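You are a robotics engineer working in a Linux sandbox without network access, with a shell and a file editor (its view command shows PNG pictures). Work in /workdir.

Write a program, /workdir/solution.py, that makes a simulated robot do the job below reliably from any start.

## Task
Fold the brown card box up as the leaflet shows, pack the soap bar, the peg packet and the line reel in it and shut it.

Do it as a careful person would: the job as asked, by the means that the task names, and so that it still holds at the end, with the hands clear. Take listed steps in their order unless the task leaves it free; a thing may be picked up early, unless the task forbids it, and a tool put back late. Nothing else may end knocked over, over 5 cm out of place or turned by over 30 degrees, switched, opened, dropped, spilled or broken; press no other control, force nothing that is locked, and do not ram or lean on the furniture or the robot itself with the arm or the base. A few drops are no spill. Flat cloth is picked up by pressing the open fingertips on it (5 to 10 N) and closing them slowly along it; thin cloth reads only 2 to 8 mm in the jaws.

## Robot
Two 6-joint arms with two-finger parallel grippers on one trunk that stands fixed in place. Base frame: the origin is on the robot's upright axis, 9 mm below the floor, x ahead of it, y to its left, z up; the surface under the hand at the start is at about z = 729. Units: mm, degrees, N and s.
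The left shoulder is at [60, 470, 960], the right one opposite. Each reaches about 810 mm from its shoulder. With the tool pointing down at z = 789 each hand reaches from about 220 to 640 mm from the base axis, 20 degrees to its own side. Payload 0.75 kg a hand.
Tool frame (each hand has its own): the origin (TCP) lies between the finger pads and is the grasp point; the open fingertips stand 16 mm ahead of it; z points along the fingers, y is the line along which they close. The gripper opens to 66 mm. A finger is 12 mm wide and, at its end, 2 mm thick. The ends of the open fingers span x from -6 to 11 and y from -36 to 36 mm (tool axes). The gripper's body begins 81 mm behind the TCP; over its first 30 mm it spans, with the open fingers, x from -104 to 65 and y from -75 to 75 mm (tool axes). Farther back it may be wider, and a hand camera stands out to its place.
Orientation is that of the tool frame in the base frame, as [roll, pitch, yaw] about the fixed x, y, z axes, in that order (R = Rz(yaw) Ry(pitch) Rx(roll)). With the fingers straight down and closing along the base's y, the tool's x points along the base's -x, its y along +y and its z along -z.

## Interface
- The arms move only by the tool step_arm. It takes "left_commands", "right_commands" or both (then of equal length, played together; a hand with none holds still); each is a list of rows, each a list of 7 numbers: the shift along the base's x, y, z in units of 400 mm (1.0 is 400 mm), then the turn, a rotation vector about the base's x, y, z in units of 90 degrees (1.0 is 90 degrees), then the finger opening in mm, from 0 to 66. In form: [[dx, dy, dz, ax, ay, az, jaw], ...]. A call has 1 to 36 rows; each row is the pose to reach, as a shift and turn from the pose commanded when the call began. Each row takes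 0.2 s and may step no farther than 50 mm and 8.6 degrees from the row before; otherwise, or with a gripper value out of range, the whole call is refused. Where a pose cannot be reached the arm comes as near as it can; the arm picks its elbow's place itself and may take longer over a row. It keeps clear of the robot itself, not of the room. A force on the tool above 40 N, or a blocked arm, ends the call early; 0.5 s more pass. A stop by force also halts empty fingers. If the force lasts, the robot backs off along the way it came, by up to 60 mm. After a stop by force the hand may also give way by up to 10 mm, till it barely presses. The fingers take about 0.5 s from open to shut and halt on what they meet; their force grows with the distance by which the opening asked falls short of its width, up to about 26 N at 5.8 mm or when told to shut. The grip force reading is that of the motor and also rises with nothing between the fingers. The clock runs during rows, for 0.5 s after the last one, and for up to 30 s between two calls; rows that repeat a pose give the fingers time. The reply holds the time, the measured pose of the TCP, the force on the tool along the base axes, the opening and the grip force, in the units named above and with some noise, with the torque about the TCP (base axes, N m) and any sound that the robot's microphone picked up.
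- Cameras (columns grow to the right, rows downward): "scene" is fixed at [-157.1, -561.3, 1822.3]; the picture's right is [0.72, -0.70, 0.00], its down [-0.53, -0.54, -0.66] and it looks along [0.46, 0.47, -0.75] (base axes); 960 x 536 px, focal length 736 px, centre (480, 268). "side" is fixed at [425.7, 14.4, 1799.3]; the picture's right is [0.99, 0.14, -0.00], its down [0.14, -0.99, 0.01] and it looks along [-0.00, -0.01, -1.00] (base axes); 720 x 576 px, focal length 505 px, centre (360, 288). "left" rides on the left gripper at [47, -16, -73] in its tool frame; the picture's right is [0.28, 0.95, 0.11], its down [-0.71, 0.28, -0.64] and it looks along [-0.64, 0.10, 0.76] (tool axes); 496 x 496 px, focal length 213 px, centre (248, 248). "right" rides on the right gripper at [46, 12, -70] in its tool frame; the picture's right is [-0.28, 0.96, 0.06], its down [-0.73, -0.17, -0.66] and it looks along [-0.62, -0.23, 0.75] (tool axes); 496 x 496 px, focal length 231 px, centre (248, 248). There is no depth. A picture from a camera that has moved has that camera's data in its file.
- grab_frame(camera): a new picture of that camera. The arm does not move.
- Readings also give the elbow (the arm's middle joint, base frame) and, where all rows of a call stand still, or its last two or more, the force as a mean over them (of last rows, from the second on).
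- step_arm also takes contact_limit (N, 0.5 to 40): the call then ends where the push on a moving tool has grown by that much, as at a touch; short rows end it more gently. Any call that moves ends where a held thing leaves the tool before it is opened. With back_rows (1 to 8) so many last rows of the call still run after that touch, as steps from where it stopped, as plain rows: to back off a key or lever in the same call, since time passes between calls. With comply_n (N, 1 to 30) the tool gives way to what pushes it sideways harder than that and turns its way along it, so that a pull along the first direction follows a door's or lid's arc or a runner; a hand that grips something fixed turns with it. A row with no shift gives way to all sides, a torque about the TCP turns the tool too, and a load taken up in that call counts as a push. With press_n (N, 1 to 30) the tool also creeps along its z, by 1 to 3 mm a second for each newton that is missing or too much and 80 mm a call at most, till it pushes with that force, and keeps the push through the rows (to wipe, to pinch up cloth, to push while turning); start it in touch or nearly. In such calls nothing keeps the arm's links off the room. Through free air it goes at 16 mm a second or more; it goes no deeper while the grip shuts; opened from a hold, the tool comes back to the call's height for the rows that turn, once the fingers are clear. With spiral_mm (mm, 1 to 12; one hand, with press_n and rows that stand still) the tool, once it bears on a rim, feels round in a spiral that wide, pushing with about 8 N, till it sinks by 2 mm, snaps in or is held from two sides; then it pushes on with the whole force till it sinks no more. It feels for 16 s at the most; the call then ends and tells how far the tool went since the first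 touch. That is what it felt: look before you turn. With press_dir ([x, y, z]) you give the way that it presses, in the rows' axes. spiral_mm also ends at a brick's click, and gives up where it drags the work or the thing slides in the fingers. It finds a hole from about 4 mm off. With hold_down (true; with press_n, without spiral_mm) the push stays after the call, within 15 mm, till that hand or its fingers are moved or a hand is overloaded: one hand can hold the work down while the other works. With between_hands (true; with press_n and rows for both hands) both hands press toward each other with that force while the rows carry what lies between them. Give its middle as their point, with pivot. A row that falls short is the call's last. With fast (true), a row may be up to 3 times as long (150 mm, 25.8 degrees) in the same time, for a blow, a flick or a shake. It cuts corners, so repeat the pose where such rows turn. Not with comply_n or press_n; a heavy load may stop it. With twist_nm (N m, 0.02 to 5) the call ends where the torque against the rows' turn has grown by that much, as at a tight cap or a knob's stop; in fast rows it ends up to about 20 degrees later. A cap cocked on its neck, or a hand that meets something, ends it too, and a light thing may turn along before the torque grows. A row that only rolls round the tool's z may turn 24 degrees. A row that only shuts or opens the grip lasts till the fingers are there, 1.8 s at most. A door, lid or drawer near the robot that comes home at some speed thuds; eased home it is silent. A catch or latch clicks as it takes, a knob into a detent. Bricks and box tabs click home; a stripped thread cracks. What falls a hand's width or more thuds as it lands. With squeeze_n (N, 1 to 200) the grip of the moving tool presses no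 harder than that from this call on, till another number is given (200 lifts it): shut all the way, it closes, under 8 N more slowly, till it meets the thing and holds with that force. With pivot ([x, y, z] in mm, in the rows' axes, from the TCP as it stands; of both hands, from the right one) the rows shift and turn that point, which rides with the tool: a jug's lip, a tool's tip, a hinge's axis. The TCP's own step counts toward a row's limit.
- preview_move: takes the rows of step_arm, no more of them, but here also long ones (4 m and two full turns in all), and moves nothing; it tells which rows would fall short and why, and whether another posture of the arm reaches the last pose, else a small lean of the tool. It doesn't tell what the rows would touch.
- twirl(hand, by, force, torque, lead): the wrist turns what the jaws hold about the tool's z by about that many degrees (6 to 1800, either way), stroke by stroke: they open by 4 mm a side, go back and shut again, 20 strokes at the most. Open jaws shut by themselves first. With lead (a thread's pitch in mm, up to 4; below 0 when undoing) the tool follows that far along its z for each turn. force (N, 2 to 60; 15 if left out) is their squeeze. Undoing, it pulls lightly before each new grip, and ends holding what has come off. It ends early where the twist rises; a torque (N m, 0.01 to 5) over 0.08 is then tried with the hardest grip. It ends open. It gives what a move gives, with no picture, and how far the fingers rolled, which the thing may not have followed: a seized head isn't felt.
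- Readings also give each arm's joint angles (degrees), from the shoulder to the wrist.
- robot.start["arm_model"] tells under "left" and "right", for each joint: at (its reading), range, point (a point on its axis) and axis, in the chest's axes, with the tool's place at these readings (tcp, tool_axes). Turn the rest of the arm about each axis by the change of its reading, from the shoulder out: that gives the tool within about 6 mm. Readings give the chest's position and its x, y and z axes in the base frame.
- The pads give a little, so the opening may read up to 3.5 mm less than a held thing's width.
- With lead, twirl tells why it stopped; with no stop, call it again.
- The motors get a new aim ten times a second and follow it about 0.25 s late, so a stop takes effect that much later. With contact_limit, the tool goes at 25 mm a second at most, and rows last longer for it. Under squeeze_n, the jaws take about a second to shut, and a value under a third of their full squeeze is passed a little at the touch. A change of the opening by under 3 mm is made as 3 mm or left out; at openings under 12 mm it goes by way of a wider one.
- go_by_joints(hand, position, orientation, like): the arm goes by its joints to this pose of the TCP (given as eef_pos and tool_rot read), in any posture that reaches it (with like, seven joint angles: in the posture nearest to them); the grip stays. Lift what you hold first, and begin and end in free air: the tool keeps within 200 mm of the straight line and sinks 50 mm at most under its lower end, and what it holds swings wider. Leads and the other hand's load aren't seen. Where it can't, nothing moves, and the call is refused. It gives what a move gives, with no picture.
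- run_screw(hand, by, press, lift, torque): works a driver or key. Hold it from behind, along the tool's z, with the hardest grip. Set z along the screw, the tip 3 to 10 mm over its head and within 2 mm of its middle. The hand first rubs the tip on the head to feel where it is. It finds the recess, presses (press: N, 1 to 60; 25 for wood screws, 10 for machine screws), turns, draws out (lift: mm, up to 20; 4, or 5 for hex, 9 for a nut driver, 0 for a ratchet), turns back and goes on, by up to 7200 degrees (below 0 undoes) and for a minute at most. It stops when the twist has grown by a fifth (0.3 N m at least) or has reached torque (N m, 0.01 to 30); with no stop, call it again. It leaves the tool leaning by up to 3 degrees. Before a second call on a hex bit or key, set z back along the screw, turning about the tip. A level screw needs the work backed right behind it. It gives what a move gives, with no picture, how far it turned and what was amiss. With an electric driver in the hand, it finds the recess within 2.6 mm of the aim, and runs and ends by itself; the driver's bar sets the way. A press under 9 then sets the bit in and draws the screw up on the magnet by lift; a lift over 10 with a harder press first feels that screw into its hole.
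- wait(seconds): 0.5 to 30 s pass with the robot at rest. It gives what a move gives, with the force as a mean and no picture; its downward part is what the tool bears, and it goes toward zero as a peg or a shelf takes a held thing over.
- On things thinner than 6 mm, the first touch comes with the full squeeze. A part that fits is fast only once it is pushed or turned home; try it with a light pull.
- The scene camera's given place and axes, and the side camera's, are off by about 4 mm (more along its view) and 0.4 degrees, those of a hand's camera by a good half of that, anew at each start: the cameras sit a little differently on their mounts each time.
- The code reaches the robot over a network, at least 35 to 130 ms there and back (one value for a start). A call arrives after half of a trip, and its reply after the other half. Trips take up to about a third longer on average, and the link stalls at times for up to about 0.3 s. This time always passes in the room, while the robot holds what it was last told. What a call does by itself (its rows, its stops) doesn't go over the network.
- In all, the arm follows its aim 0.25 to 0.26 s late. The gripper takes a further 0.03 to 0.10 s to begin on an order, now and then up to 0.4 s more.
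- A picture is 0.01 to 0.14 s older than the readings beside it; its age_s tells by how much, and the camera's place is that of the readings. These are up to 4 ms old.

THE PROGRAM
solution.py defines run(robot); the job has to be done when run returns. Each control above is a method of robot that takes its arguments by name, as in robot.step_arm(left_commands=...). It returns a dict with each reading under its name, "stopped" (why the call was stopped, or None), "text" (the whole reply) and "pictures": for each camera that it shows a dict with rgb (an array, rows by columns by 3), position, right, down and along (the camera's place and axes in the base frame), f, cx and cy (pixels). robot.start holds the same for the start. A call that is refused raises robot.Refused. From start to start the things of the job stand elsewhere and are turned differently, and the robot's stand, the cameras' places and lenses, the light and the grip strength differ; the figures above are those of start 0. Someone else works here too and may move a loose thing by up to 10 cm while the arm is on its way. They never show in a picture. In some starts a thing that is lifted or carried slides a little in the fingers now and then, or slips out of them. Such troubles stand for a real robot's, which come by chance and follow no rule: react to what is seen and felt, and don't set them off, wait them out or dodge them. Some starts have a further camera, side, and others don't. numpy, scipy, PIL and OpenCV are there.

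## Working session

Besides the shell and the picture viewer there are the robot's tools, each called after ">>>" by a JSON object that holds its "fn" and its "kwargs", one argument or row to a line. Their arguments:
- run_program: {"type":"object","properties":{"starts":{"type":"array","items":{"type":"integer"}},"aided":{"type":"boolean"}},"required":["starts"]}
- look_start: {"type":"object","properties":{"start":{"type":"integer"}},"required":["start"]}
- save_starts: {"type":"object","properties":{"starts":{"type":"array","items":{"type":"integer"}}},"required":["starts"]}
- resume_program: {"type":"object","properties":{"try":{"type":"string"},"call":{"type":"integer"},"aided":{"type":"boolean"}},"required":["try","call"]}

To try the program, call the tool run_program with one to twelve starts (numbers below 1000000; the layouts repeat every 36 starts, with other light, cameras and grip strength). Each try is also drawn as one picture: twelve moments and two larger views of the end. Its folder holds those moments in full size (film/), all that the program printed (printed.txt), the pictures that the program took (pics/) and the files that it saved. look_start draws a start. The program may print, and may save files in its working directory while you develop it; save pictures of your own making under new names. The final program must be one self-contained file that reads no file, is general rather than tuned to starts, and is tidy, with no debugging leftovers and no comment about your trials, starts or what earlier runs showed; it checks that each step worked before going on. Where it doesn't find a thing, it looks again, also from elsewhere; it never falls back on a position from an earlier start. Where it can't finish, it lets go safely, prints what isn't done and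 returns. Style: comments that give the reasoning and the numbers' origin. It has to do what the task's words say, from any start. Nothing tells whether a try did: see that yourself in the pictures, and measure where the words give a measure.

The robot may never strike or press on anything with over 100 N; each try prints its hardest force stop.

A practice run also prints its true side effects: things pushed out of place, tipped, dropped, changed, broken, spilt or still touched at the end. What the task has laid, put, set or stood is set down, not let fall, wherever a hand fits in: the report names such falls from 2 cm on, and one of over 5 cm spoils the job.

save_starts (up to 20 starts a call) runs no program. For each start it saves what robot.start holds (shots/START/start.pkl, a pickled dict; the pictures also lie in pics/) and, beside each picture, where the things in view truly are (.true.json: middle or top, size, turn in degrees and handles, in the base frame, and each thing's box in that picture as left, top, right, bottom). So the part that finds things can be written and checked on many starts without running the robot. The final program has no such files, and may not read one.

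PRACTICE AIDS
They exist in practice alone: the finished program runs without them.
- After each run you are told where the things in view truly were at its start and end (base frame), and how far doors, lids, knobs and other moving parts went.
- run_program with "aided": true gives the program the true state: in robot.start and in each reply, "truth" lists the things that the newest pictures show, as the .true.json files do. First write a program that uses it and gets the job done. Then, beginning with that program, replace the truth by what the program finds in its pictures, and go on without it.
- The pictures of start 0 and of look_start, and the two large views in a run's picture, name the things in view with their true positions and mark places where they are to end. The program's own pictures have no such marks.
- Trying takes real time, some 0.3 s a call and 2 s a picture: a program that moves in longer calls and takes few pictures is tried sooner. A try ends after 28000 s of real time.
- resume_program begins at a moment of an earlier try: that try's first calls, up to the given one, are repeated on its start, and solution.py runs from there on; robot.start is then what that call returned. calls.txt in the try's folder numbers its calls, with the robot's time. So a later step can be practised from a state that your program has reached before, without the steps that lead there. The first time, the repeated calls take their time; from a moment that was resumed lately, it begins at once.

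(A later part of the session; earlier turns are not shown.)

```bash
cd /workdir && cat src/a_base.py src/b_arm.py
```

```text
import re

import cv2
import numpy as np
from scipy import ndimage
from scipy.spatial.transform import Rotation

HANDS = ("left", "right")
X, Y, Z = np.eye(3)


class Failed(Exception):
    """A step could not be done; the text says which."""


# ---------------------------------------------------------------- poses

def unit(v):
    v = np.asarray(v, float)
    return v / np.linalg.norm(v, axis=-1, keepdims=True)


def rot(v):
    """Rotation matrix of a rotation vector (radians)."""
    a = float(np.sqrt(v[0] ** 2 + v[1] ** 2 + v[2] ** 2))
    if a < 1e-12:
        return np.eye(3)
    x, y, z = v[0] / a, v[1] / a, v[2] / a
    k = np.array([[0, -z, y], [z, 0, -x], [-y, x, 0]])
    return np.eye(3) + np.sin(a) * k + (1 - np.cos(a)) * k @ k


def turn(axis, degrees):
    return rot(np.asarray(axis, float) * np.radians(degrees))


def rotvec(r):
    v = 0.5 * np.array([r[2, 1] - r[1, 2], r[0, 2] - r[2, 0], r[1, 0] - r[0, 1]])
    sin, cos = np.sqrt(v @ v), (r[0, 0] + r[1, 1] + r[2, 2] - 1) / 2
    if cos < -0.99:
        return Rotation.from_matrix(r[:3, :3]).as_rotvec()
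    return v * (np.arctan2(sin, cos) / sin if sin > 1e-12 else 1)


def pose(p=(0, 0, 0), r=None):
    t = np.eye(4)
    t[:3, 3] = p
    if r is not None:
        t[:3, :3] = r
    return t


def inverse(t):
    return pose(-t[:3, :3].T @ t[:3, 3], t[:3, :3].T)


def apply(t, points):
    return np.asarray(points, float) @ t[:3, :3].T + t[:3, 3]


def about(point, axis, degrees):
    """The motion that turns things about a line."""
    r = turn(axis, degrees)
    return pose(point - r @ point, r)


def gap(a, b):
    """Shift and rotation vector that lead from pose a to pose b."""
    return b[:3, 3] - a[:3, 3], rotvec(b[:3, :3] @ a[:3, :3].T)


def blend(a, b, f):
    shift, spin = gap(a, b)
    return pose(a[:3, 3] + f * shift, rot(f * spin) @ a[:3, :3])


def heading(v):
    return np.degrees(np.arctan2(v[1], v[0]))


def wrap(degrees, period=360):
    return (degrees + period / 2) % period - period / 2


# ---------------------------------------------------------------- arms

TIP = np.array([3.5, 0, 16])
JOINTS = [0, 1, 3, 4, 5, 6]     # the third of the seven readings is a dummy
BAND = np.array([0.15, 0.65, 0.33, 0.15, 0.17, 0.2])
STICK = np.array([0.08, 0.25, 0.2, 0.3, 0.3, 0.3])
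SAG = np.array([0.16, 0.16, 0.1, 0.47, 0.56, 1.16])


class Arm:
    def __init__(self, start, hand):
        self.hand = hand
        model = start["arm_model"][hand]
        chest = pose(start["chest position"], np.array(start["chest axes"]).T)
        self.at = np.array(model["at"])[JOINTS]
        self.limits = np.array(model["range"])[JOINTS].T + [[3], [-3]]
        self.points = apply(chest, np.array(model["point"])[JOINTS])
        self.axes = unit(np.array(model["axis"])[JOINTS] @ chest[:3, :3].T)
        u, _, v = np.linalg.svd(np.array(model["tool_axes"]).T)
        self.tool = chest @ pose(model["tcp"], u @ v)
        self.shoulder = self.points[1]
        self.error = np.zeros(N_ERROR)
        self.jaw = 66.0
        self.push = np.zeros(3)
        self.read(start)
        self.lead = 0.18 * SAG * self.loads(self.q)
        self.command = self.order(self.q, self.lead)
        self.aim = self.q.copy()

    def chain(self, q):
        t, axes, points = np.eye(4), [], []
        for axis, point, angle in zip(self.axes, self.points, q - self.at):
            t = t @ about(point, axis, angle)
            axes.append(t[:3, :3] @ axis)
            points.append(t[:3, :3] @ point + t[:3, 3])
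        return t @ self.tool, np.array(axes), np.array(points)

    def solve(self, goal, q):
        q = np.array(q, float)
        for _ in range(40):
            t, axes, points = self.chain(q)
            shift, spin = gap(t, goal)
            miss = np.r_[shift, 200 * spin]
            if miss @ miss < 1e-3:
                break
            jac = np.c_[np.cross(axes, t[:3, 3] - points), 200 * axes].T
            step = np.degrees(np.linalg.solve(jac.T @ jac + 25 * np.eye(6), jac.T @ miss))
            q = np.clip(q + step * min(1, 20 / abs(step).max()), *self.limits)
        return q, np.sqrt(miss @ miss)

    def read(self, reply):
        h = self.hand
        self.reading = pose(reply[h + "_eef_pos"], Rotation.from_euler("xyz", reply[h + "_tool_rot"], degrees=True).as_matrix())
        self.q = np.array(reply[h + "_joint angles"])[JOINTS]
        t, axes, points = self.chain(self.q)
        shift, spin = gap(t, self.reading)
        jac = np.c_[np.cross(axes, t[:3, 3] - points), 60 * axes].T
        self.q += np.degrees(np.linalg.solve(jac.T @ jac + 3600 * np.eye(6), jac.T @ np.r_[shift, 60 * spin]))
        self.opening = reply[h + "_finger_gap"]
        self.force = np.array(reply.get(h + "_mean force", reply[h + "_force"]))

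    def loads(self, q):
        """Gravity's moment about each joint, in N m, for rough link weights."""
        t, axes, points = self.chain(q)
        out = np.zeros(6)
        for place, newtons, joints in ((points[2], 8, 2), (points[4], 5, 3), (apply(t, [-10, 0, -110]), 8, 6)):
            arm = place - points[:joints]
            out[:joints] += newtons * (arm[:, 0] * axes[:joints, 1] - arm[:, 1] * axes[:joints, 0]) / 1000
        return out

    def slack(self, q, error=None):
        error = self.error if error is None else error
        return error[:6] + error[6:12] * self.loads(q)

    def true(self, q=None):
        q = self.q if q is None else q
        return self.chain(q + self.slack(q))[0]

    def joints_for(self, goal, q):
        real, miss = self.solve(goal, q + self.slack(q))
        return real - self.slack(real - self.slack(real)), miss

    def posture(self, goal):
        """Joint angles for a pose, with the wrist bent downward."""
        waist = self.axes[0, 2] * heading(goal[:3, 3] - 180 * goal[:3, 2] - self.shoulder)
        q = np.array([waist, 30, 90, 0, 55, 0.0])
        q[5] = np.clip(np.degrees(gap(self.chain(q)[0], goal)[1] @ self.chain(q)[1][5]), -165, 165)
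        return self.joints_for(goal, q)

    def strain(self, goals, floor):
        """How awkward a run of poses is: near the joints' limits, a straight wrist or the deck."""
        q, _ = self.posture(goals[0][0])
        worst = 0
        for goal, _ in goals:
            q, miss = self.joints_for(goal, q)
            hull = apply(goal, HULL)
            room = min(np.maximum(hull[:, 0] - DECK_X, hull[:, 2] - DECK_Z).min(), hull[:, 2].min() - floor - 10)
            margin = np.minimum(q - self.limits[0], self.limits[1] - q).min()
            worst = max(worst, 100 * (miss > 1) + max(0, 12 - margin) + max(0, 30 - abs(q[4])) + 5 * max(0, 5 - room))
        return worst

    def order(self, q, lead):
        t, axes, points = self.chain(q)
        pushing = np.cross(axes, apply(t, TIP) - points) @ self.push / 1000
        lead = np.where(lead * pushing < -0.2, 0, lead)
        return self.chain(q + lead + SAG * (1.45 * pushing - self.loads(q)))[0]

    def band(self, q):
        band = BAND.copy()
        band[1] += 0.07 * abs(self.loads(q)[1])
        return band


N_ERROR = 12


class Hands:
    def __init__(self, robot):
        self.robot = robot
        self.arms = {h: Arm(robot.start, h) for h in HANDS}
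        self.left, self.right = self.arms["left"], self.arms["right"]
        self.reply, self.heard = robot.start, ""

    def route(self, arm, goals, pace):
        """Joint angles and jaw openings, row by row, through a list of (pose, opening)."""
        q, jaw, rows = arm.aim, arm.jaw, []
        here = arm.true(q)
        for goal in goals:
            goal, opening = goal if isinstance(goal, tuple) else (goal, jaw)
            shift, spin = gap(here, goal)
            n = int(max(1, np.ceil(np.linalg.norm(shift) / pace - 0.05), np.ceil(np.degrees(np.linalg.norm(spin)) / min(7, 1.5 + pace / 3))))
            for i in range(1, n + 1):
                q, miss = arm.joints_for(blend(here, goal, i / n), q)
                if miss > 3 and i == n:
                    raise Failed(f"the {arm.hand} arm does not reach {goal[:3, 3].round()} {q.round()}")
                rows.append((q, jaw + (opening - jaw) * i / n))
            here, jaw = goal, opening
        return rows

    def move(self, pace=30, free=HANDS, rest=1, options=None, **goals):
        routes = {h: self.route(self.arms[h], g if isinstance(g, list) else [g], pace) for h, g in goals.items()}
        return self.play(routes, free, rest, options)

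    def travel(self, hand, goal, height):
        """Rise to a height, swing over by the joints and come down on the goal."""
        arm = self.arms[hand]
        here, (there, jaw) = arm.true(arm.aim), goal
        over = [pose(max(0, height - t[2, 3]) * Z) @ t for t in (here, there)]
        rows = self.route(arm, over[:1], 35)
        end, miss = arm.posture(there)
        if miss > 3:
            raise Failed(f"the {hand} arm does not reach {there[:3, 3].round()}")
        down = [end]
        steps = int((over[1][2, 3] - there[2, 3]) / 30) + 1
        for i in range(steps):
            down.append(arm.joints_for(blend(there, over[1], (i + 1) / steps), down[-1])[0])
        first, last = rows[-1][0], down.pop()
        n = int(max(abs(last - first).max() / 7.5, np.linalg.norm(gap(*over)[0]) / 40)) + 1
        rows += [(first + (last - first) * (i + 1) / n, jaw) for i in range(n)] + [(q, jaw) for q in down[::-1]]
        return self.play({hand: rows})

    def play(self, routes, free=HANDS, rest=1, options=None):
        n = max(len(r) for r in routes.values())
        state = {h: (self.arms[h].aim, self.arms[h].lead, self.arms[h].jaw) for h in routes}
        plan = {h: [] for h in routes}
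        for i in range(n):
            new, pause = {}, False
            for h, route in routes.items():
                arm = self.arms[h]
                q0, lead0, _ = state[h]
                q, jaw = route[min(i, len(route) - 1)]
                band = arm.band(q)
                lead = np.clip(lead0 + 20 * (q - q0), -band, band)
                pause |= abs(lead - lead0)[1] > 1.0 and not arm.push.any()
                new[h] = (q, lead, jaw)
            for h in routes:
                q, lead, jaw = new[h]
                if pause:
                    plan[h].append((self.arms[h].order(state[h][0], lead), state[h][2]))
                plan[h].append((self.arms[h].order(q, lead), jaw))
            state = new
        self.heard = ""
        steps = [dict(zip(plan, step)) for step in zip(*plan.values())]
        steps += steps[-1:] * rest
        while steps:
            steps = steps[self.send(steps, options or {}):]
            if self.reply["stopped"] and "left the tool" not in self.reply["stopped"]:
                break
        for h, arm in self.arms.items():
            arm.read(self.reply)
            if h in routes:
                arm.aim, arm.lead = state[h][:2]
                if self.reply["stopped"]:
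                    arm.aim, arm.lead = arm.q.copy(), np.zeros(6)
                elif h in free:
                    band = arm.band(arm.q) + STICK
                    arm.lead = np.clip(arm.aim + arm.lead - arm.q, -band, band)
                    arm.aim = arm.q.copy()
                arm.command = arm.order(arm.aim, arm.lead)
        return self.reply["stopped"]


    def send(self, steps, options):
        """Play as many of the steps as one call holds; tell how many are done."""
        last = {h: self.arms[h].command for h in steps[0]}
        rows = []
        for i, step in enumerate(steps):
            gaps = [gap(last[h], t) for h, (t, _) in step.items()]
            parts = int(max(max(np.linalg.norm(s) / 49, np.degrees(np.linalg.norm(w)) / 8.4) for s, w in gaps)) + 1
            if rows and (len(rows) + parts > 36 or any(np.linalg.norm(gap(self.arms[h].command, t)[1]) > 2.8 for h, (t, _) in step.items())):
                break
            rows += [(i, {h: (blend(last[h], t, (k + 1) / parts), jaw) for h, (t, jaw) in step.items()}) for k in range(parts)]
            last = {h: t for h, (t, _) in step.items()}
        call = dict(options)
        for h in last:
            arm = self.arms[h]
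            call[h + "_commands"] = [[*map(float, np.concatenate(gap(arm.command, row[h][0])) / np.repeat([400, np.pi / 2], 3)), float(row[h][1])] for _, row in rows]
            arm.command, arm.jaw = rows[-1][1][h]
        self.reply = self.robot.step_arm(**call)
        self.heard += " ".join(l for l in self.reply["text"].splitlines() if "click" in l or "sound" in l or "thud" in l)
        if "short" in self.reply["text"] or self.reply["stopped"]:
            print("MOVE", self.reply["t"], self.reply["stopped"], [l for l in self.reply["text"].splitlines() if "short" in l])
        if not self.reply["stopped"]:
            return rows[-1][0] + 1
        number = re.search(r"row (\d+)", self.reply["stopped"])
        done, row = rows[min(len(rows), int(number[1])) - 1 if number else -1]
        for h in last:
            arm = self.arms[h]
            arm.read(self.reply)
            arm.command, arm.jaw = arm.reading, row[h][1]
        return done + 1
```

```bash
cd /workdir && cat src/c_model.py src/e_fold.py
```

```text
# ---------------------------------------------------------------- the blank

CARD = 2.8
HALF_U, HALF_V, WALL = 96.6, 89.1, 51.1
EAR_V = 85.7


def mirrored(half):
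    return half + [(-u, v) for u, v in half[::-1]]


def die_cut():
    """name: (parent, point of the crease, its axis, outline), in the flat blank's frame."""
    cut = {
        "base": (None, (0, 0), X, mirrored([(96.6, -89.1), (96.6, 89.1)])),
        "front": ("base", (0, -89.1), -X, mirrored([(98, -140.2), (98, -96), (96.6, -89.1)])),
        "top": ("front", (0, -140.2), -X, mirrored([(93.5, -147), (93.5, -140.2)])),
        "inner": ("top", (0, -147), -X, mirrored([(36, -196.7), (38, -200), (70, -200), (72, -196.7), (91, -196.7), (93.5, -147)])),
        "back": ("base", (0, 89.1), X, mirrored([(96.6, 89.1), (96.6, 140.2)])),
        "lid": ("back", (0, 140.2), X, mirrored([(92.1, 140.2), (92.1, 308.6)])),
        "flap": ("lid", (0, 308.6), X, mirrored([(87.5, 308.6), (75.4, 351)])),
    }
    for s in (-1, 1):
        cut["side", s] = ("base", (s * 96.6, 0), -s * Y, [(s * u, v) for u, v in [(96.6, -85.7), (147.7, -85.7), (147.7, 85.7), (96.6, 85.7)]])
        cut["wing", s] = ("lid", (s * 92.1, 224), -s * Y, [(s * u, v) for u, v in [(92.1, 146), (103, 149), (113, 156.5), (122, 167), (135, 193), (135, 284.8), (92.1, 301.5)]])
        for e in (-1, 1):
            cut["ear", s, e] = (("side", s), (s * 122, e * 85.7), e * X, [(s * u, e * v) for u, v in [(99.7, 85.7), (146, 85.7), (146, 125.5), (136, 145 - 0.7 * e), (99.7, 145 - 0.7 * e)]])
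    return cut


CUT = die_cut()
PANELS = list(CUT)
SLOTS = [[(s * 36, -85.0), (s * 72, -85.0), (s * 72, -79.8), (s * 36, -79.8)] for s in (-1, 1)]


def inside(outline, points):
    """Which of the points (n by 2) lie in a polygon."""
    a = np.asarray(outline, float)
    b = np.roll(a, -1, 0)
    u, v = points[:, :1], points[:, 1:2]
    cross = (a[:, 1] > v) != (b[:, 1] > v)
    at = a[:, 0] + (v - a[:, 1]) * (b[:, 0] - a[:, 0]) / (b[:, 1] - a[:, 1] + 1e-12)
    return (cross & (u < at)).sum(1) % 2 == 1


def edge_samples(spacing=7):
    """Points on the cut edges and creases: panel number, place, outward normal, is it a crease."""
    rows = []
    for k, name in enumerate(PANELS):
        _, point, axis, outline = CUT[name]
        for ring in [outline] + (SLOTS if name == "base" else []):
            ring, hole = np.array(ring, float), ring is not outline
            for a, b in zip(ring, np.roll(ring, -1, 0)):
                n = int(np.linalg.norm(b - a) / spacing)
                if n == 0:
                    continue
                places = a + (b - a) * ((np.arange(n) + 0.5) / n)[:, None]
                out = unit([b[1] - a[1], a[0] - b[0]])
                if inside(ring, places[:1] + 0.1 * out)[0] != hole:
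                    out = -out
                for p in places:
                    beyond = [other for other in PANELS if other != name and inside(CUT[other][3], (p + 0.3 * out)[None])[0]]
                    if not beyond or beyond[0] == CUT[name][0]:
                        rows.append((k, *p, 0, *out, 0, bool(beyond)))
    rows = np.array(rows)
    return rows[:, 0].astype(int), rows[:, 1:4], rows[:, 4:7], rows[:, 7] > 0


EDGE_PANEL, EDGE_PLACE, EDGE_OUT, EDGE_CREASE = edge_samples()


def frames(angles):
    """Pose of each panel in the box's frame, for crease angles given by name."""
    out = {None: np.eye(4)}
    for name, (parent, point, axis, _) in CUT.items():
        angle = angles.get(name, 0)
        out[name] = out[parent] @ about(np.array([*point, 0.0]), axis, angle) if angle else out[parent]
    return out


# ---------------------------------------------------------------- pictures

class View:
    def __init__(self, picture):
        self.rgb = np.ascontiguousarray(picture["rgb"])
        u, _, v = np.linalg.svd(np.array([picture["right"], picture["down"], picture["along"]], float).T)
        self.given = pose(picture["position"], u @ v)
        self.place = self.given.copy()
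        self.f, self.centre = picture["f"], np.array([picture["cx"], picture["cy"]]) - 0.5
        r, g, b = cv2.split(np.log(self.rgb.astype(np.float32) + 12))
        self.tones = cv2.merge([(r + g + b) / 3, r - g, (r + g) / 2 - b])
        light = cv2.GaussianBlur(self.rgb[..., 0], (0, 0), 1)
        dark = (light < 0.36 * np.percentile(light, 85)).astype(np.uint8)
        self.dark = cv2.dilate(cv2.morphologyEx(dark, cv2.MORPH_OPEN, np.ones((7, 7), np.uint8)), np.ones((7, 7), np.uint8))

    def project(self, points, place=None):
        p = apply(inverse(self.place if place is None else place), points)
        return self.centre + self.f * p[..., :2] / np.maximum(p[..., 2:], 5)

    def cast(self, pixels, z):
        """Where the pixels' rays meet the level plane at height z."""
        pixels = np.asarray(pixels, float)
        rays = np.concatenate([(pixels - self.centre) / self.f, np.ones_like(pixels[..., :1])], -1) @ self.place[:3, :3].T
        return self.place[:3, 3] + rays * (z - self.place[2, 3]) / np.minimum(rays[..., 2:], -1e-3)


def sample(image, pixels, outside=0):
    flat = pixels.reshape(len(pixels), -1, 2).astype(np.float32)
    got = cv2.remap(image, flat[..., 0], flat[..., 1], cv2.INTER_LINEAR, borderMode=cv2.BORDER_CONSTANT, borderValue=outside)
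    return got.reshape(pixels.shape[:-1] + image.shape[2:])


def hidden(points, eye, panels, own=None):
    """Which points a panel hides from the eye."""
    out = np.zeros(len(points), bool)
    for k, name in enumerate(PANELS):
        back = inverse(panels[k])
        e, p = apply(back, eye), apply(back, points)
        test = np.flatnonzero((p[:, 2] * np.sign(e[2]) < -0.5) & (own != k))
        hit = p[test] + (e - p[test]) * (p[test, 2] / (p[test, 2] - e[2]))[:, None]
        out[test] |= inside(CUT[name][3], hit)
    return out


def panel_poses(box, angles):
    f = frames(angles)
    return np.array([box @ f[name] for name in PANELS])


class Edges:
    """The box's edges that a view should show, and how well the picture backs each at each sideways offset."""

    def __init__(self, view, place, panels, reach, skip=()):
        eye = place[:3, 3]
        t = panels[EDGE_PANEL]
        mid = np.einsum("nij,nj->ni", t[:, :3, :3], EDGE_PLACE) + t[:, :3, 3]
        out, up = np.einsum("nij,nj->ni", t[:, :3, :3], EDGE_OUT), t[:, :3, 2]
        sight = unit(eye - mid)
        face = np.sign((sight * up).sum(1))
        pixel = view.project(mid, place)
        along = view.project(mid + np.cross(up, out), place) - pixel
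        scale = np.linalg.norm(along, axis=1) + 1e-9
        along /= scale[:, None]
        normal = along[:, ::-1] * [1, -1]
        across = ((view.project(mid + out, place) - pixel) * normal).sum(1)
        thick = abs(((view.project(mid + up, place) - pixel) * normal).sum(1)) * CARD
        parent = panels[[PANELS.index(CUT[n][0] or n) for n in PANELS]][EDGE_PANEL][:, :3, 2]
        bent = EDGE_CREASE & ((parent * up).sum(1) < 0.94)
        rim = ~EDGE_CREASE & ((sight * out).sum(1) > 0) & (thick > 0.35)
        lift = np.where(rim, 0, face * CARD / 2)
        self.local = EDGE_PLACE + lift[:, None] * Z
        pixel = view.project(mid + up * lift[:, None], place)
        size = view.rgb.shape[1::-1]
        keep = (apply(inverse(place), mid)[:, 2] > 25) & (pixel > 3).all(1) & (pixel < np.subtract(size, 4)).all(1)
        keep &= ~np.isin(EDGE_PANEL, [PANELS.index(n) for n in skip])
        keep &= ~EDGE_CREASE | bent | ((abs(across) > 0.3) & (face > 0))
        keep[keep] = ~hidden((mid + 2 * sight)[keep], eye, panels, EDGE_PANEL[keep])
        keep &= sample(view.dark, pixel[None], 1)[0] == 0
        self.index = np.flatnonzero(keep)
        self.view, self.reach = view, reach
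        self.local, self.panel, self.pixel, self.normal = self.local[keep], EDGE_PANEL[keep], pixel[keep], normal[keep]
        self.weight = np.clip(scale[keep] * 7 / 6, 0.3, 1)
        self.offsets = np.arange(-reach, reach + 1.0)
        if not keep.any():
            self.score = np.zeros((0, len(self.offsets)))
            return
        rim, bent, crease = rim[keep], bent[keep], EDGE_CREASE[keep]
        span = np.arange(-reach - 9, reach + 10.0)
        run = np.linspace(-1, 1, 7) * np.clip(3.5 * scale[keep], 3, 7)[:, None]
        grid = self.pixel[:, None, None] + span[:, None, None] * self.normal[:, None, None] + run[:, None, :, None] * along[keep][:, None, None]
        profile = sample(view.tones, grid).mean(2)
        blind = ndimage.maximum_filter1d(sample(view.dark, grid, 1).max(2), 5, 1) > 0
        slope = ndimage.gaussian_filter1d(profile, 1.2, 1, order=1)
        step = np.sqrt(((slope / [0.016, 0.0045, 0.008]) ** 2).sum(2))
        width = np.where(crease, 1.7 * abs(across[keep]), 0.5 * thick[keep])
        ridge = np.zeros_like(step)
        sigmas = np.array([1.0, 1.5, 2.2, 3.2])
        nearest = abs(np.log(width[:, None] / sigmas + 1e-9)).argmin(1)
        for k, sigma in enumerate(sigmas):
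            line = profile[nearest == k, :, 0]
            smooth = ndimage.gaussian_filter1d(line, 0.7 * sigma, 1)
            d = int(round(2.2 * sigma))
            left, right = np.roll(smooth, d, 1) - smooth, np.roll(smooth, -d, 1) - smooth
            ridge[nearest == k] = np.maximum(0, np.minimum((left + right) / 2, 2 * np.minimum(left, right)))
        raw = np.where((crease & ~bent)[:, None], ridge / 0.022, np.where(rim[:, None], np.maximum(ridge / 0.04, np.minimum(0.6 * step, 1.5 + 0.02 * step)), step))
        raw = ndimage.gaussian_filter1d(raw, 0.6, 1)
        score = raw ** 2 / (raw ** 2 + 3) * (raw / (ndimage.maximum_filter1d(raw, 7, 1) + 1e-6)) ** 4
        self.score = np.where(blind, 0.1, score)[:, 9:-9]

    def shift(self, place, panels):
        t = panels[self.panel]
        points = np.einsum("nij,nj->ni", t[:, :3, :3], self.local) + t[:, :3, 3]
        return ((self.view.project(points, place) - self.pixel) * self.normal).sum(1)


def align(views, scene, spread, skip=(), search=True, x=None):
    """Fit numbers x (prior: zero, give or take spread) so that the edges of scene(x) lie on those in the views.

    scene(x) gives the cameras' poses and the panels' poses.
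    """
    spread = np.asarray(spread, float)
    n = len(spread)
    x = np.zeros(n) if x is None else np.asarray(x) / spread
    rng = np.random.default_rng(0)
    for reach in (36, 10, 6) if search else (10, 6):
        places, panels = scene(x * spread)
        edges = [Edges(v, p, panels, reach, skip) for v, p in zip(views, places)]
        columns = []
        for k in range(n):
            places, panels = scene((x + 0.01 * np.eye(n)[k]) * spread)
            columns.append(np.concatenate([e.shift(p, panels) for e, p in zip(edges, places)]) / 0.01)
        jac = np.array(columns).T
        score, weight = np.concatenate([e.score for e in edges]), np.concatenate([e.weight for e in edges])
        if len(score) < 10:
            return x * spread, np.diag(spread ** 2), 0.0
        offsets, rows = edges[0].offsets, np.arange(len(score))
        d = np.zeros(n)
        if reach > 10:
            crowd = rng.normal(size=(600, n))
            crowd[0] = 0
            for blur in (6, 6, 4, 4, 2.5, 2.5, 1.5, 1.5):
                soft = ndimage.gaussian_filter1d(score, blur, 1, mode="nearest") * blur ** 0.5
                soft = (soft - soft.mean(1, keepdims=True)) * weight[:, None]
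                soft[:, [0, -1]] = 0
                at = np.clip(np.rint(crowd @ jac.T).astype(int) + reach, 0, 2 * reach)
                merit = soft[rows, at].sum(1) - 0.25 * ((x + crowd) ** 2).sum(1)
                best = crowd[np.argsort(-merit)[:30]]
                shape = np.linalg.cholesky(np.linalg.inv(n * jac.T @ jac / len(jac) / blur ** 2 + 4 * np.eye(n)))
                crowd = np.r_[best, np.repeat(best, 15, 0) + rng.normal(size=(450, n)) @ shape.T]
            d = best[0]
        for sigma in {36: (3, 2.5, 2, 2), 10: (3, 2.5, 2, 2, 1.5, 1.5), 6: (1.5, 1.5, 1.2, 1.2, 1.2, 1.2)}[reach]:
            near = score * np.exp(-0.5 * ((offsets - (jac @ d)[:, None]) / sigma) ** 2)
            total = near.sum(1)
            trust = 0.5 * weight * total ** 2 / (total ** 2 + 0.3) / sigma ** 2
            info = jac.T @ (jac * trust[:, None]) + np.eye(n)
            d = np.linalg.solve(info, jac.T @ (trust * (near @ offsets) / (total + 1e-9)) - x)
        x = x + d
    support = (weight * np.minimum(total, 1)).sum() / (weight.sum() + 5)
    return x * spread, np.linalg.inv(info) * np.outer(spread, spread), support


def nudge(t, x, centre=None):
    """Pose t shifted by x[:3] (mm) and turned by x[3:6] (degrees, base axes) about a centre."""
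    centre = t[:3, 3] if centre is None else centre
    r = rot(np.radians(x[3:6]))
    return pose(centre + x[:3] - r @ centre, r) @ t


# ---------------------------------------------------------------- hand poses at a crease

DECK_X, DECK_Z = 178, 842
BLOCKS = np.array([[[-15, 15], [-75, 75], [-100, -75]], [[-115, -35], [-30, 30], [-145, -93]], [[30, 67], [-25, 25], [-97, -73]], [[-35, 35], [-35, 35], [-170, -100]]], float)
HULL = np.array([[x, y, z] for xs, ys, zs in BLOCKS for x in xs for y in ys for z in zs])


def polar(r, degrees, off=0.0):
    """A point r along a flap that stands at this angle and off to its outer side: (outward, up) from the crease."""
    a = np.radians(degrees)
    return np.array([r * np.cos(a) + off * np.sin(a), r * np.sin(a) - off * np.cos(a)])


class Plane:
    """Hand poses in an upright plane."""

    def __init__(self, origin, out, flip=1, tilt=0.0, up=Z):
        self.frame = pose(origin, np.array([np.cross(out, up), out, up]).T)
        self.rest = turn(Y, tilt) @ np.diag([-flip, flip, -1.0])
        self.flip = flip
        self.corner = 3.7 - 4.7 * np.clip(self.rest[2, 0] * 20, -1, 1)

    def hand(self, point, lean, opening, tip=0, jaw=None):
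        """The outer (1) or inner (-1) fingertip, or their middle, at a point; the hand leans inward."""
        r = turn(X, lean) @ self.rest
        t = self.frame @ pose([0, *point] - r @ [self.corner, tip * self.flip * opening / 2, 16], r)
        return t, float(np.clip(opening if jaw is None else jaw, 0, 66))

    def pinned(self, inset, lean, opening, jaw=None, up=0):
        """The inner fingertip on the card; as the hand leans, the tip rolls onto its 2 mm thick back."""
        return self.hand([-inset, 1 + up + 2.5 * np.sin(np.radians(max(0, lean)))], lean, opening, -1, jaw)


def Crease(box, angles, name, along=0.0, tilt=0.0, flip=1):
    """The plane across a crease."""
    parent, point, axis, _ = CUT[name]
    t = box @ frames(angles)[parent]
    return Plane(apply(t, np.array([*point, 0]) + along * abs(axis)), t[:3, :3] @ np.cross(Z, axis), flip, tilt, t[:3, 2])


def lifted(goal, by):
    return pose(by * Z) @ goal[0], goal[1]
```

```bash
cd /workdir && cat src/f_job.py
```

```text
# ---------------------------------------------------------------- the job

TILTS = (0, -10, 10, -18, 18, -25, 25)
WORK = np.array([405.0, 330.0])


class Folder:
    def __init__(self, robot):
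        self.robot = robot
        self.hands = Hands(robot)
        self.arm = self.hands.left
        self.box, self.angles = None, {}

    def angle(self, name):
        return self.angles.get(name, 0)

    def raised(self, name):
        return self.angle(name) + (0.88 * self.angle("inner") if name == "top" else 0)

    def move(self, goals, pace=10, touching=False, rest=1, **options):
        options.setdefault('squeeze_n', 200)
        return self.hands.move(pace, () if touching else HANDS, rest, options, **{self.arm.hand: goals})

    def rim(self):
        t = panel_poses(self.box, self.angles)[EDGE_PANEL]
        return np.einsum("nij,nj->ni", t[:, :3, :3], EDGE_PLACE) + t[:, :3, 3]

    def travel(self, goal):
        shift, spin = gap(self.arm.true(), goal[0])
        near = np.linalg.norm(shift[:2]) < 25 and np.linalg.norm(spin) < 0.6
        return self.hands.travel(self.arm.hand, goal, 0 if near else self.rim()[:, 2].max() + 45)

    def strain(self, goals):
        rim = self.rim()
        p = np.concatenate([apply(inverse(goal), rim) for goal, _ in goals])[:, None]
        room = np.maximum(BLOCKS[..., 0] - p, p - BLOCKS[..., 1]).max(2).min()
        return self.arm.strain(goals, self.box[2, 3]) + 3 * max(0, 5 - room)

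    def tips(self, c):
        """Inner and outer fingertip in the plane across a crease: (outward, up)."""
        return apply(inverse(c.frame) @ self.arm.true(), [[c.corner, s * c.flip * self.arm.opening / 2, 16] for s in (-1, 1)])[:, 1:]

    def crease(self, name, path, along=0.0, tilts=TILTS):
        """The way to hold the hand at a crease that makes path(crease) easiest for the arm."""
        best = None
        for tilt in tilts:
            for flip in (1, -1):
                c = Crease(self.box, self.angles, name, along, tilt, flip)
                goals = path(c)
                cost = self.strain(goals) + abs(tilt) / 5 + abs(self.arm.posture(goals[0][0])[0] - self.arm.q).max() / 200
                if best is None or cost < best[0]:
                    best = cost, c, tilt, flip
        if best[0] < 12 or tilts is TILTS:
            self.note("crease", name, round(best[0], 1), best[2:])
        best[1].cost = best[0]
        return best[1]

    def drag(self, target):
        """Slide the blank under a fingertip."""
        for _ in range(6):
            shift = np.r_[target - self.box[:2, 3], 0]
            if np.linalg.norm(shift) < 12:
                return
            at = apply(self.box, [0, 0, 17])
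            down = (pose(at, turn(Z, heading(at - self.arm.shoulder)) @ np.diag([-1.0, 1, -1])), 0)
            self.travel(lifted(down, 8))
            self.move(down, 4, True)
            self.arm.push = -6 * Z
            self.move([down, (pose(shift) @ down[0], 0)], 15, True)
            self.feel()
            self.arm.push = 0 * Z
            self.move((pose(shift + 30 * Z) @ down[0], 0), 15)
            self.look("dragged")

    def settle(self, goal, within=0.8):
        """Repeat a move in free air until the friction's leftover is small."""
        for _ in range(3):
            if np.linalg.norm(apply(self.arm.true(), TIP) - apply(goal[0], TIP)) < within:
                break
            self.move(goal)

    def pin(self, down, force=16):
        self.travel(lifted(down, 5))
        self.settle(lifted(down, 4))
        self.move(down, 4, True, 0)
        self.arm.push = -force * Z
        self.move([down, down], 4, True, 0)

    def unpin(self, c, inset, lean, opening=66):
        self.arm.push = 0 * Z
        self.move([c.hand([-inset, 6], lean, self.arm.opening, -1, self.arm.jaw)] + [c.hand([-inset, 6], lean, opening, -1)] * 2
                  + [c.hand([-inset, 25], lean / 2, opening, -1)], 15, squeeze_n=8)

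    def peel(self, name, width, along=0.0, hold=5):
        """Lift a flap by its edge."""
        begin = max(0, self.raised(name))
        edge = polar(width, begin, CARD / 2)
        inset = min(2.5 if name == "inner" else 15, 62.5 - edge[0])
        flat = begin < 3
        for top in (48, 42, 36, 28, 20):
            c = self.crease(name, lambda c: [c.hand([-inset, 1], lean, inset + edge[0] - 8, -1) for lean in np.linspace(0, top, 7)], along, (0,) if flat else TILTS)
            if c.cost < 12:
                break
        opening = min(66, inset + edge[0] + 4 + begin / 4)
        self.pin(c.hand([-inset, 1], -1.5, opening, -1))
        lean = -2
        span = inset + edge[0] - 1.5
        if flat:
            card = self.tips(c)[0, 1]
            self.move([c.hand([-inset, 1], -1.5, span, -1)] * 2 + [c.hand([-inset, 3], -5, span, -1)], 20, True, 0)
            lean = np.degrees((self.tips(c)[1, 1] - card) / span)
            self.note(round(lean, 1))
        else:
            self.move([c.hand([-inset, 1], lean, span + 1, -1)], 20, True, 0)
        self.move([c.hand([-inset, 1], lean, span, -1, self.arm.jaw)] + [c.hand([-inset, 1], lean, span, -1, span - 9)] * 2, 20, True, 0, squeeze_n=8)
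        self.feel(c)
        left = self.arm.opening + 1 - edge[0]
        high = max(0, edge[1] + 1)
        goals = []
        for f in np.linspace(0, 1, int(top / 6) + 2)[1:] ** 1.2:
            line = polar(width, begin + f * (top + 2) * (1 + left / width), CARD / 2) + [left, -1.4]
            span = np.sqrt(line @ line - high ** 2)
            lean = heading(line) - heading([span, high])
            goals.append(c.pinned(inset, lean, span - 1)[0])
        self.move([(g, span - 9) for g in goals], 20, True, 0, squeeze_n=9)
        self.robot.wait(seconds=hold)
        self.feel(c, name)
        self.unpin(c, inset, lean)
        self.look("free")

    def lift(self, name, width, along=0.0):
        for _ in range(7):
            if self.raised(name) > 38:
                return
            self.peel(name, width, along)
        raise Failed("not raised")

    def fold(self, name, width, most, enough, along=0.0, hold=8):
        self.lift(name, width, along)
        for _ in range(4):
            if self.raised(name) > enough:
                return
            self.lay(name, width, most, along, hold)

    def lay(self, name, width, most, along=0.0, hold=0):
        """Pin behind a half raised flap; shut and roll the jaws so that the outer finger lays it over."""
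        begin = self.raised(name)
        edge = polar(width, begin, CARD / 2)
        inset = min(60 - max(edge[0], 2), 50)

        def course(top):
            end = min(most, 90 + top + np.degrees(np.arcsin(min(1, (inset * np.cos(np.radians(top)) - 2) / (width + 2)))))
            for angle in np.linspace(begin, end, 16):
                lean = top * np.clip((angle - 65) / (end - 75), 0, 1)
                line = polar(1, lean)
                if angle - lean < 90:
                    yield angle, lean, (polar(width, angle, CARD / 2) + [inset, -CARD / 2]) @ line
                else:
                    normal = polar(0, angle, 1)
                    yield angle, lean, (CARD / 2 - normal @ [-inset, CARD / 2]) / (normal @ line)

        top = min(45, 80 - inset)
        while True:
            c = self.crease(name, lambda c: [c.pinned(inset, lean, o) for _, lean, o in list(course(top))[::3]], along)
            if c.cost < 12 or top < 20:
                break
            top -= 6
        steps = list(course(top))
        self.note(np.round([inset, *steps[-1]]))
        self.pin(c.hand([-inset, 1], 0, min(66, steps[0][2] + 10), -1), 15)
        self.move([c.pinned(inset, lean, o) for _, lean, o in steps], 20, True, 1, squeeze_n=18)
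        if hold:
            self.robot.wait(seconds=hold)
        self.feel(c, name)
        back = [step for step in steps[::-2] if step[0] > 0.5 * steps[-1][0]]
        self.move([c.pinned(inset, lean, o) for _, lean, o in back] + [c.pinned(inset, back[-1][1], 66)], 20, True, 0)
        self.arm.push = 0 * Z
        self.move([c.hand([-inset, 8], back[-1][1], 66, -1), c.hand([-min(inset, 28), 25], 0, 66, -1)], 15)
        self.look("laid")

    def press(self, name, width, most, along=0.0, lean=40):
        """Bend a standing flap far over with the back of the shut fingers; their push also holds the blank."""
        begin = self.raised(name)
        at = lambda c, angle, up=0: c.hand(polar(width + up, angle, CARD) + polar(20, lean - 67), lean, 0)
        c = self.crease(name, lambda c: [at(c, angle) for angle in (begin, 120, most)], along)
        self.travel(at(c, begin - 3, 10))
        self.move(at(c, begin - 1), 4, True)
        self.arm.push = -4 * Z
        self.move([at(c, angle) for angle in np.linspace(begin, most, 9)], 8, True)
        for force in (6, 8, 9, 10, 11, 12, 12, 13, 13, 14, 14):
            if self.arm.true()[2, 3] < at(c, most)[0][2, 3] + 1:
                break
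            self.arm.push = -force * Z
            self.move([at(c, most)] * 2, 5, True)
        self.note(force)
        self.arm.push = -4 * Z
        self.move([at(c, most)] * 34, 5, True)
        self.feel(c, name)
        self.arm.push = 0 * Z
        self.move([at(c, angle, 3) for angle in np.linspace(most, 0.6 * most + 5, 5)] + [at(c, 0.6 * most + 5, 35)])
        self.look("pressed")

    def ear(self, s, e, top=146, tip=5):
        name = ("ear", s, e)
        stands = self.angles["side", s]
        corner = apply(self.box, [s * HALF_U, e * EAR_V, 0])

        def held(way, side, angle, jaw=0, out=0, load=0):
            flip, tilt = way
            r = turn(Z, s * e * tilt) @ np.array([np.cross(flip * Z, -s * X), flip * Z, -s * X]).T
            tipped = about(corner, self.box[:3, 0], e * tip * np.interp(load, [0, 12, 130], [0, 0.6, 1]))
            at = [s * (146 - 22 + out), e * (EAR_V + 30 - tilt / 6), 0]
            return tipped @ self.box @ frames({("side", s): side, name: angle})[name] @ pose(at - r @ TIP, r), jaw

        def above(way, angle, jaw):
            return lifted((pose(held(way, stands, angle, jaw, 22)[0][:3, 3], held(way, 86, angle, jaw)[0][:3, :3]), jaw), 16)

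        now, side = self.angles.get(name, 0), 82
        cost = lambda way: self.strain([above(way, now, 40)] + [held(way, side, a) for a in np.linspace(now, top, 8)]) + abs(way[1]) / 10
        way = min([(flip, tilt) for flip in (1, -1) for tilt in (0, 15, 30)], key=cost)
        self.note(name, way, cost(way))
        self.travel(above(way, now, 40))
        self.move([held(way, stands, now, 40)], 10)
        self.move([held(way, stands, now)] * 3 + [held(way, side, a, load=a - now) for a in np.linspace(now, top, 22)], 20, True)
        self.robot.wait(seconds=6)
        self.look("over", keep=True)
        rest = 0.6 * top + 2
        self.move([held(way, side, a, load=4 * (a - rest - 8)) for a in np.linspace(top, rest, 10)] + [held(way, 97, rest)] * 2 + [held(way, 97, rest, 20)] * 2 + [lifted(above(way, rest, 20), 12)], 20)
        self.look("ear")

    def hold_down(self, point):
        """Press the shut left hand on the card."""
        at = apply(self.box, [*point, 17])
        down = (pose(at, turn(Z, heading(at - self.arm.shoulder)) @ np.diag([-1.0, 1, -1])), 0)
        self.travel(lifted(down, 8))
        self.move(down, 4, True)
        self.arm.push = -8 * Z
        self.move([down, down], 4, True)
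        return down

    def tuck(self):
        """Set the jaws on the front wall's top like a fork, push it upright and sink down astride it."""
        front = self.angle("front")
        down = self.hold_down((0, 110))
        self.arm = self.hands.right

        def held(c, wall, lean, radius, opening, away=0):
            return c.hand(polar(radius, wall, CARD / 2) + [away, 0], lean, opening, 1)

        def roll(c):
            keys = np.array([[front, -40, 38, 66], [89, -40, 38, 66], [89, -24, 36, 34], [89, -20, 24, 26], [89, -18, 10, 24]])
            return [held(c, *[np.interp(i, [0, 8, 14, 18, 22], k) for k in keys.T]) for i in range(23)]

        grip = lambda c, lean, jaw=0, z=12: c.hand([-5, z], lean, 0, 0, jaw)
        c = self.crease("front", lambda c: roll(c) + [grip(c, -18)])
        self.travel(lifted(held(c, front, -40, 38, 66, 30), 35))
        self.move([held(c, front, -40, 38, 66, 6)])
        self.feel(c, "front")
        for k in range(11):
            self.move(roll(c)[1 + 2 * k:3 + 2 * k], 20, True, 0)
            self.feel(c, "front")
            if self.arm.force[2] > 30:
                raise Failed("jam")
        self.hands.left.push = 0 * Z
        self.hands.move(left=lifted(down, 150))
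        self.move([grip(c, -18)] * 6, 20, True)
        self.feel(c, "front")
        self.robot.wait(seconds=10)
        self.look("tucked", keep=True)
        self.move([grip(c, -18, 66, 25)] * 3 + [c.hand([20, 90], -18, 66)])
        self.look("free")
        self.arm = self.hands.left

    def shift(self, target, walls=(("side", -1), ("side", 1)), nudge=0):
        """Take the blank by a wall and slide it to a pose."""
        def held(c, a, f=0, jaw=0, r=25):
            t, jaw = c.hand(polar(r, a), a - 90, 0, 0, jaw)
            return blend(self.box, target, f) @ inverse(self.box) @ t, jaw

        def cost(way):
            c = Crease(self.box, self.angles, *way)
            return max(self.strain([held(c, 90)]), self.arm.strain([held(c, 90, f) for f in (0, 0.5, 1)] + [held(c, 90, 1, r=70)], self.box[2, 3])) + abs(way[1]) / 20 + abs(way[2]) / 10

        way = min([(wall, along, tilt, flip) for wall in walls for along in (0, -45) for tilt in (0, -20, 20) for flip in (1, -1)], key=cost)
        self.note(way, cost(way))
        c, stands = Crease(self.box, self.angles, *way), self.angle(way[0])
        self.travel(held(c, stands, 0, 40, 60))
        self.move([held(c, stands, 0, 40)] + [held(c, stands, f) for f in (0, 0, 0, 0.25, 0.5, 0.75, 1)] + [held(c, 90 + nudge, 1)] * 3
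                  + [held(c, 90, 1, 30)] * 2 + [held(c, 90, 1, 30, 70)], 12)
        self.look("shifted")

    def back_wall(self):
        """Tip the whole box over its back crease while the table holds the lid; then slide it to a pose."""
        hinge = apply(self.box, [0, HALF_V, 0])

        def held(way, tipped, jaw=0, back=0):
            s, flip, tilt = way
            c = Crease(self.box, self.angles, ("side", s), 10, tilt, flip)
            t = c.hand([0, 25], 0, 0)[0] @ pose(-back * Z)
            return pose(min(tipped / 5, 3) * Z) @ about(hinge, self.box[:3, 0], -tipped) @ t, jaw

        way = min([(s, flip, s * tilt) for s in (-1, 1) for flip in (1, -1) for tilt in (25, 35, 45)],
                  key=lambda way: self.arm.strain([held(way, a) for a in range(0, 91, 15)], self.box[2, 3]))
        self.note(way, self.arm.strain([held(way, a) for a in range(0, 91, 15)], self.box[2, 3]), held(way, 0)[0][:3, 2])
        self.travel(held(way, 0, 40, 50))
        self.move([held(way, 0, 40)] + [held(way, 0)] * 3 + [held(way, a) for a in np.linspace(0, 93, 20)], 20, True)
        self.robot.wait(seconds=8)
        self.look("tipped", keep=True)
        self.move([held(way, a) for a in np.linspace(90, 0, 14)] + [held(way, 0, 30)] * 2 + [held(way, 0, 30, 60)], 15)
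        self.look("back")

    def shut(self):
        """The left hand pushes the lid over; the right one first stops the box from sliding, then tucks the flap in."""
        left, right = self.hands.left, self.hands.right
        self.arm = right
        stop = lambda c, away=0: c.hand([3 + away, 30 + away], -45, 0)
        horn = lambda c, out, up=60, lean=-25: c.hand([out, up], lean, 0)
        front = self.crease("front", lambda c: [stop(c), horn(c, -18)])
        self.travel(stop(front, 15))
        self.move(stop(front))
        self.arm = left
        begin = self.angle("back")

        def at(c, back, lid=0, along=150, away=0):
            if back + lid < 68:
                return c.hand(polar(220, back, CARD / 2) - polar(18, 68, -2) + [away, 0], -45, 0)
            return c.hand(polar(WALL, back) + polar(along, back + lid, CARD / 2 + 2) + [away, 0], -45 + lid / 4, 0)

        course = [(a,) for a in np.linspace(begin - 8, 80, 8)] + [(90, 5, 130), (92, 20, 100), (92, 38, 80), (91, 54, 66), (90, 66, 60)]
        c = self.crease("back", lambda c: [at(c, begin - 10, away=40)] + [at(c, *k) for k in course[8::2]])
        self.travel(at(c, begin - 10, away=40))
        self.move([at(c, *k) for k in course], 15, True)
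        self.look("over", keep=True)
        self.arm = right
        self.move([horn(front, 25, 45, -35), horn(front, 20)])
        right.push = 2 * self.box[:3, 1]
        left.push = -3 * Z
        for out in (5, -5, -12, -18):
            self.hands.move(6, (), left=at(c, 90, 66, 60), right=horn(front, out))
            self.feel(front)
            self.look("horn", keep=True)
        for lid, lean in ((72, -32), (77, -40), (83, -45)):
            self.hands.move(6, (), left=at(c, 90, lid, 60), right=horn(front, -18, 56, lean))
            self.feel(front)
            self.look("horn", keep=True)
        right.push = 0 * Z
        self.move([horn(front, 10, 70, -45), horn(front, 90, 130, -30)], 20)
        self.arm = left
        self.look("horn", keep=True)
        self.move(at(c, 90, 91, 60), 5, True)
        self.robot.wait(seconds=10)
        self.look("pressed", keep=True)
        left.push = 0 * Z
        self.move(lifted(at(c, 90, 91, 60), 150))
        self.look("free")
        self.robot.wait(seconds=30)
        self.look("free")
```

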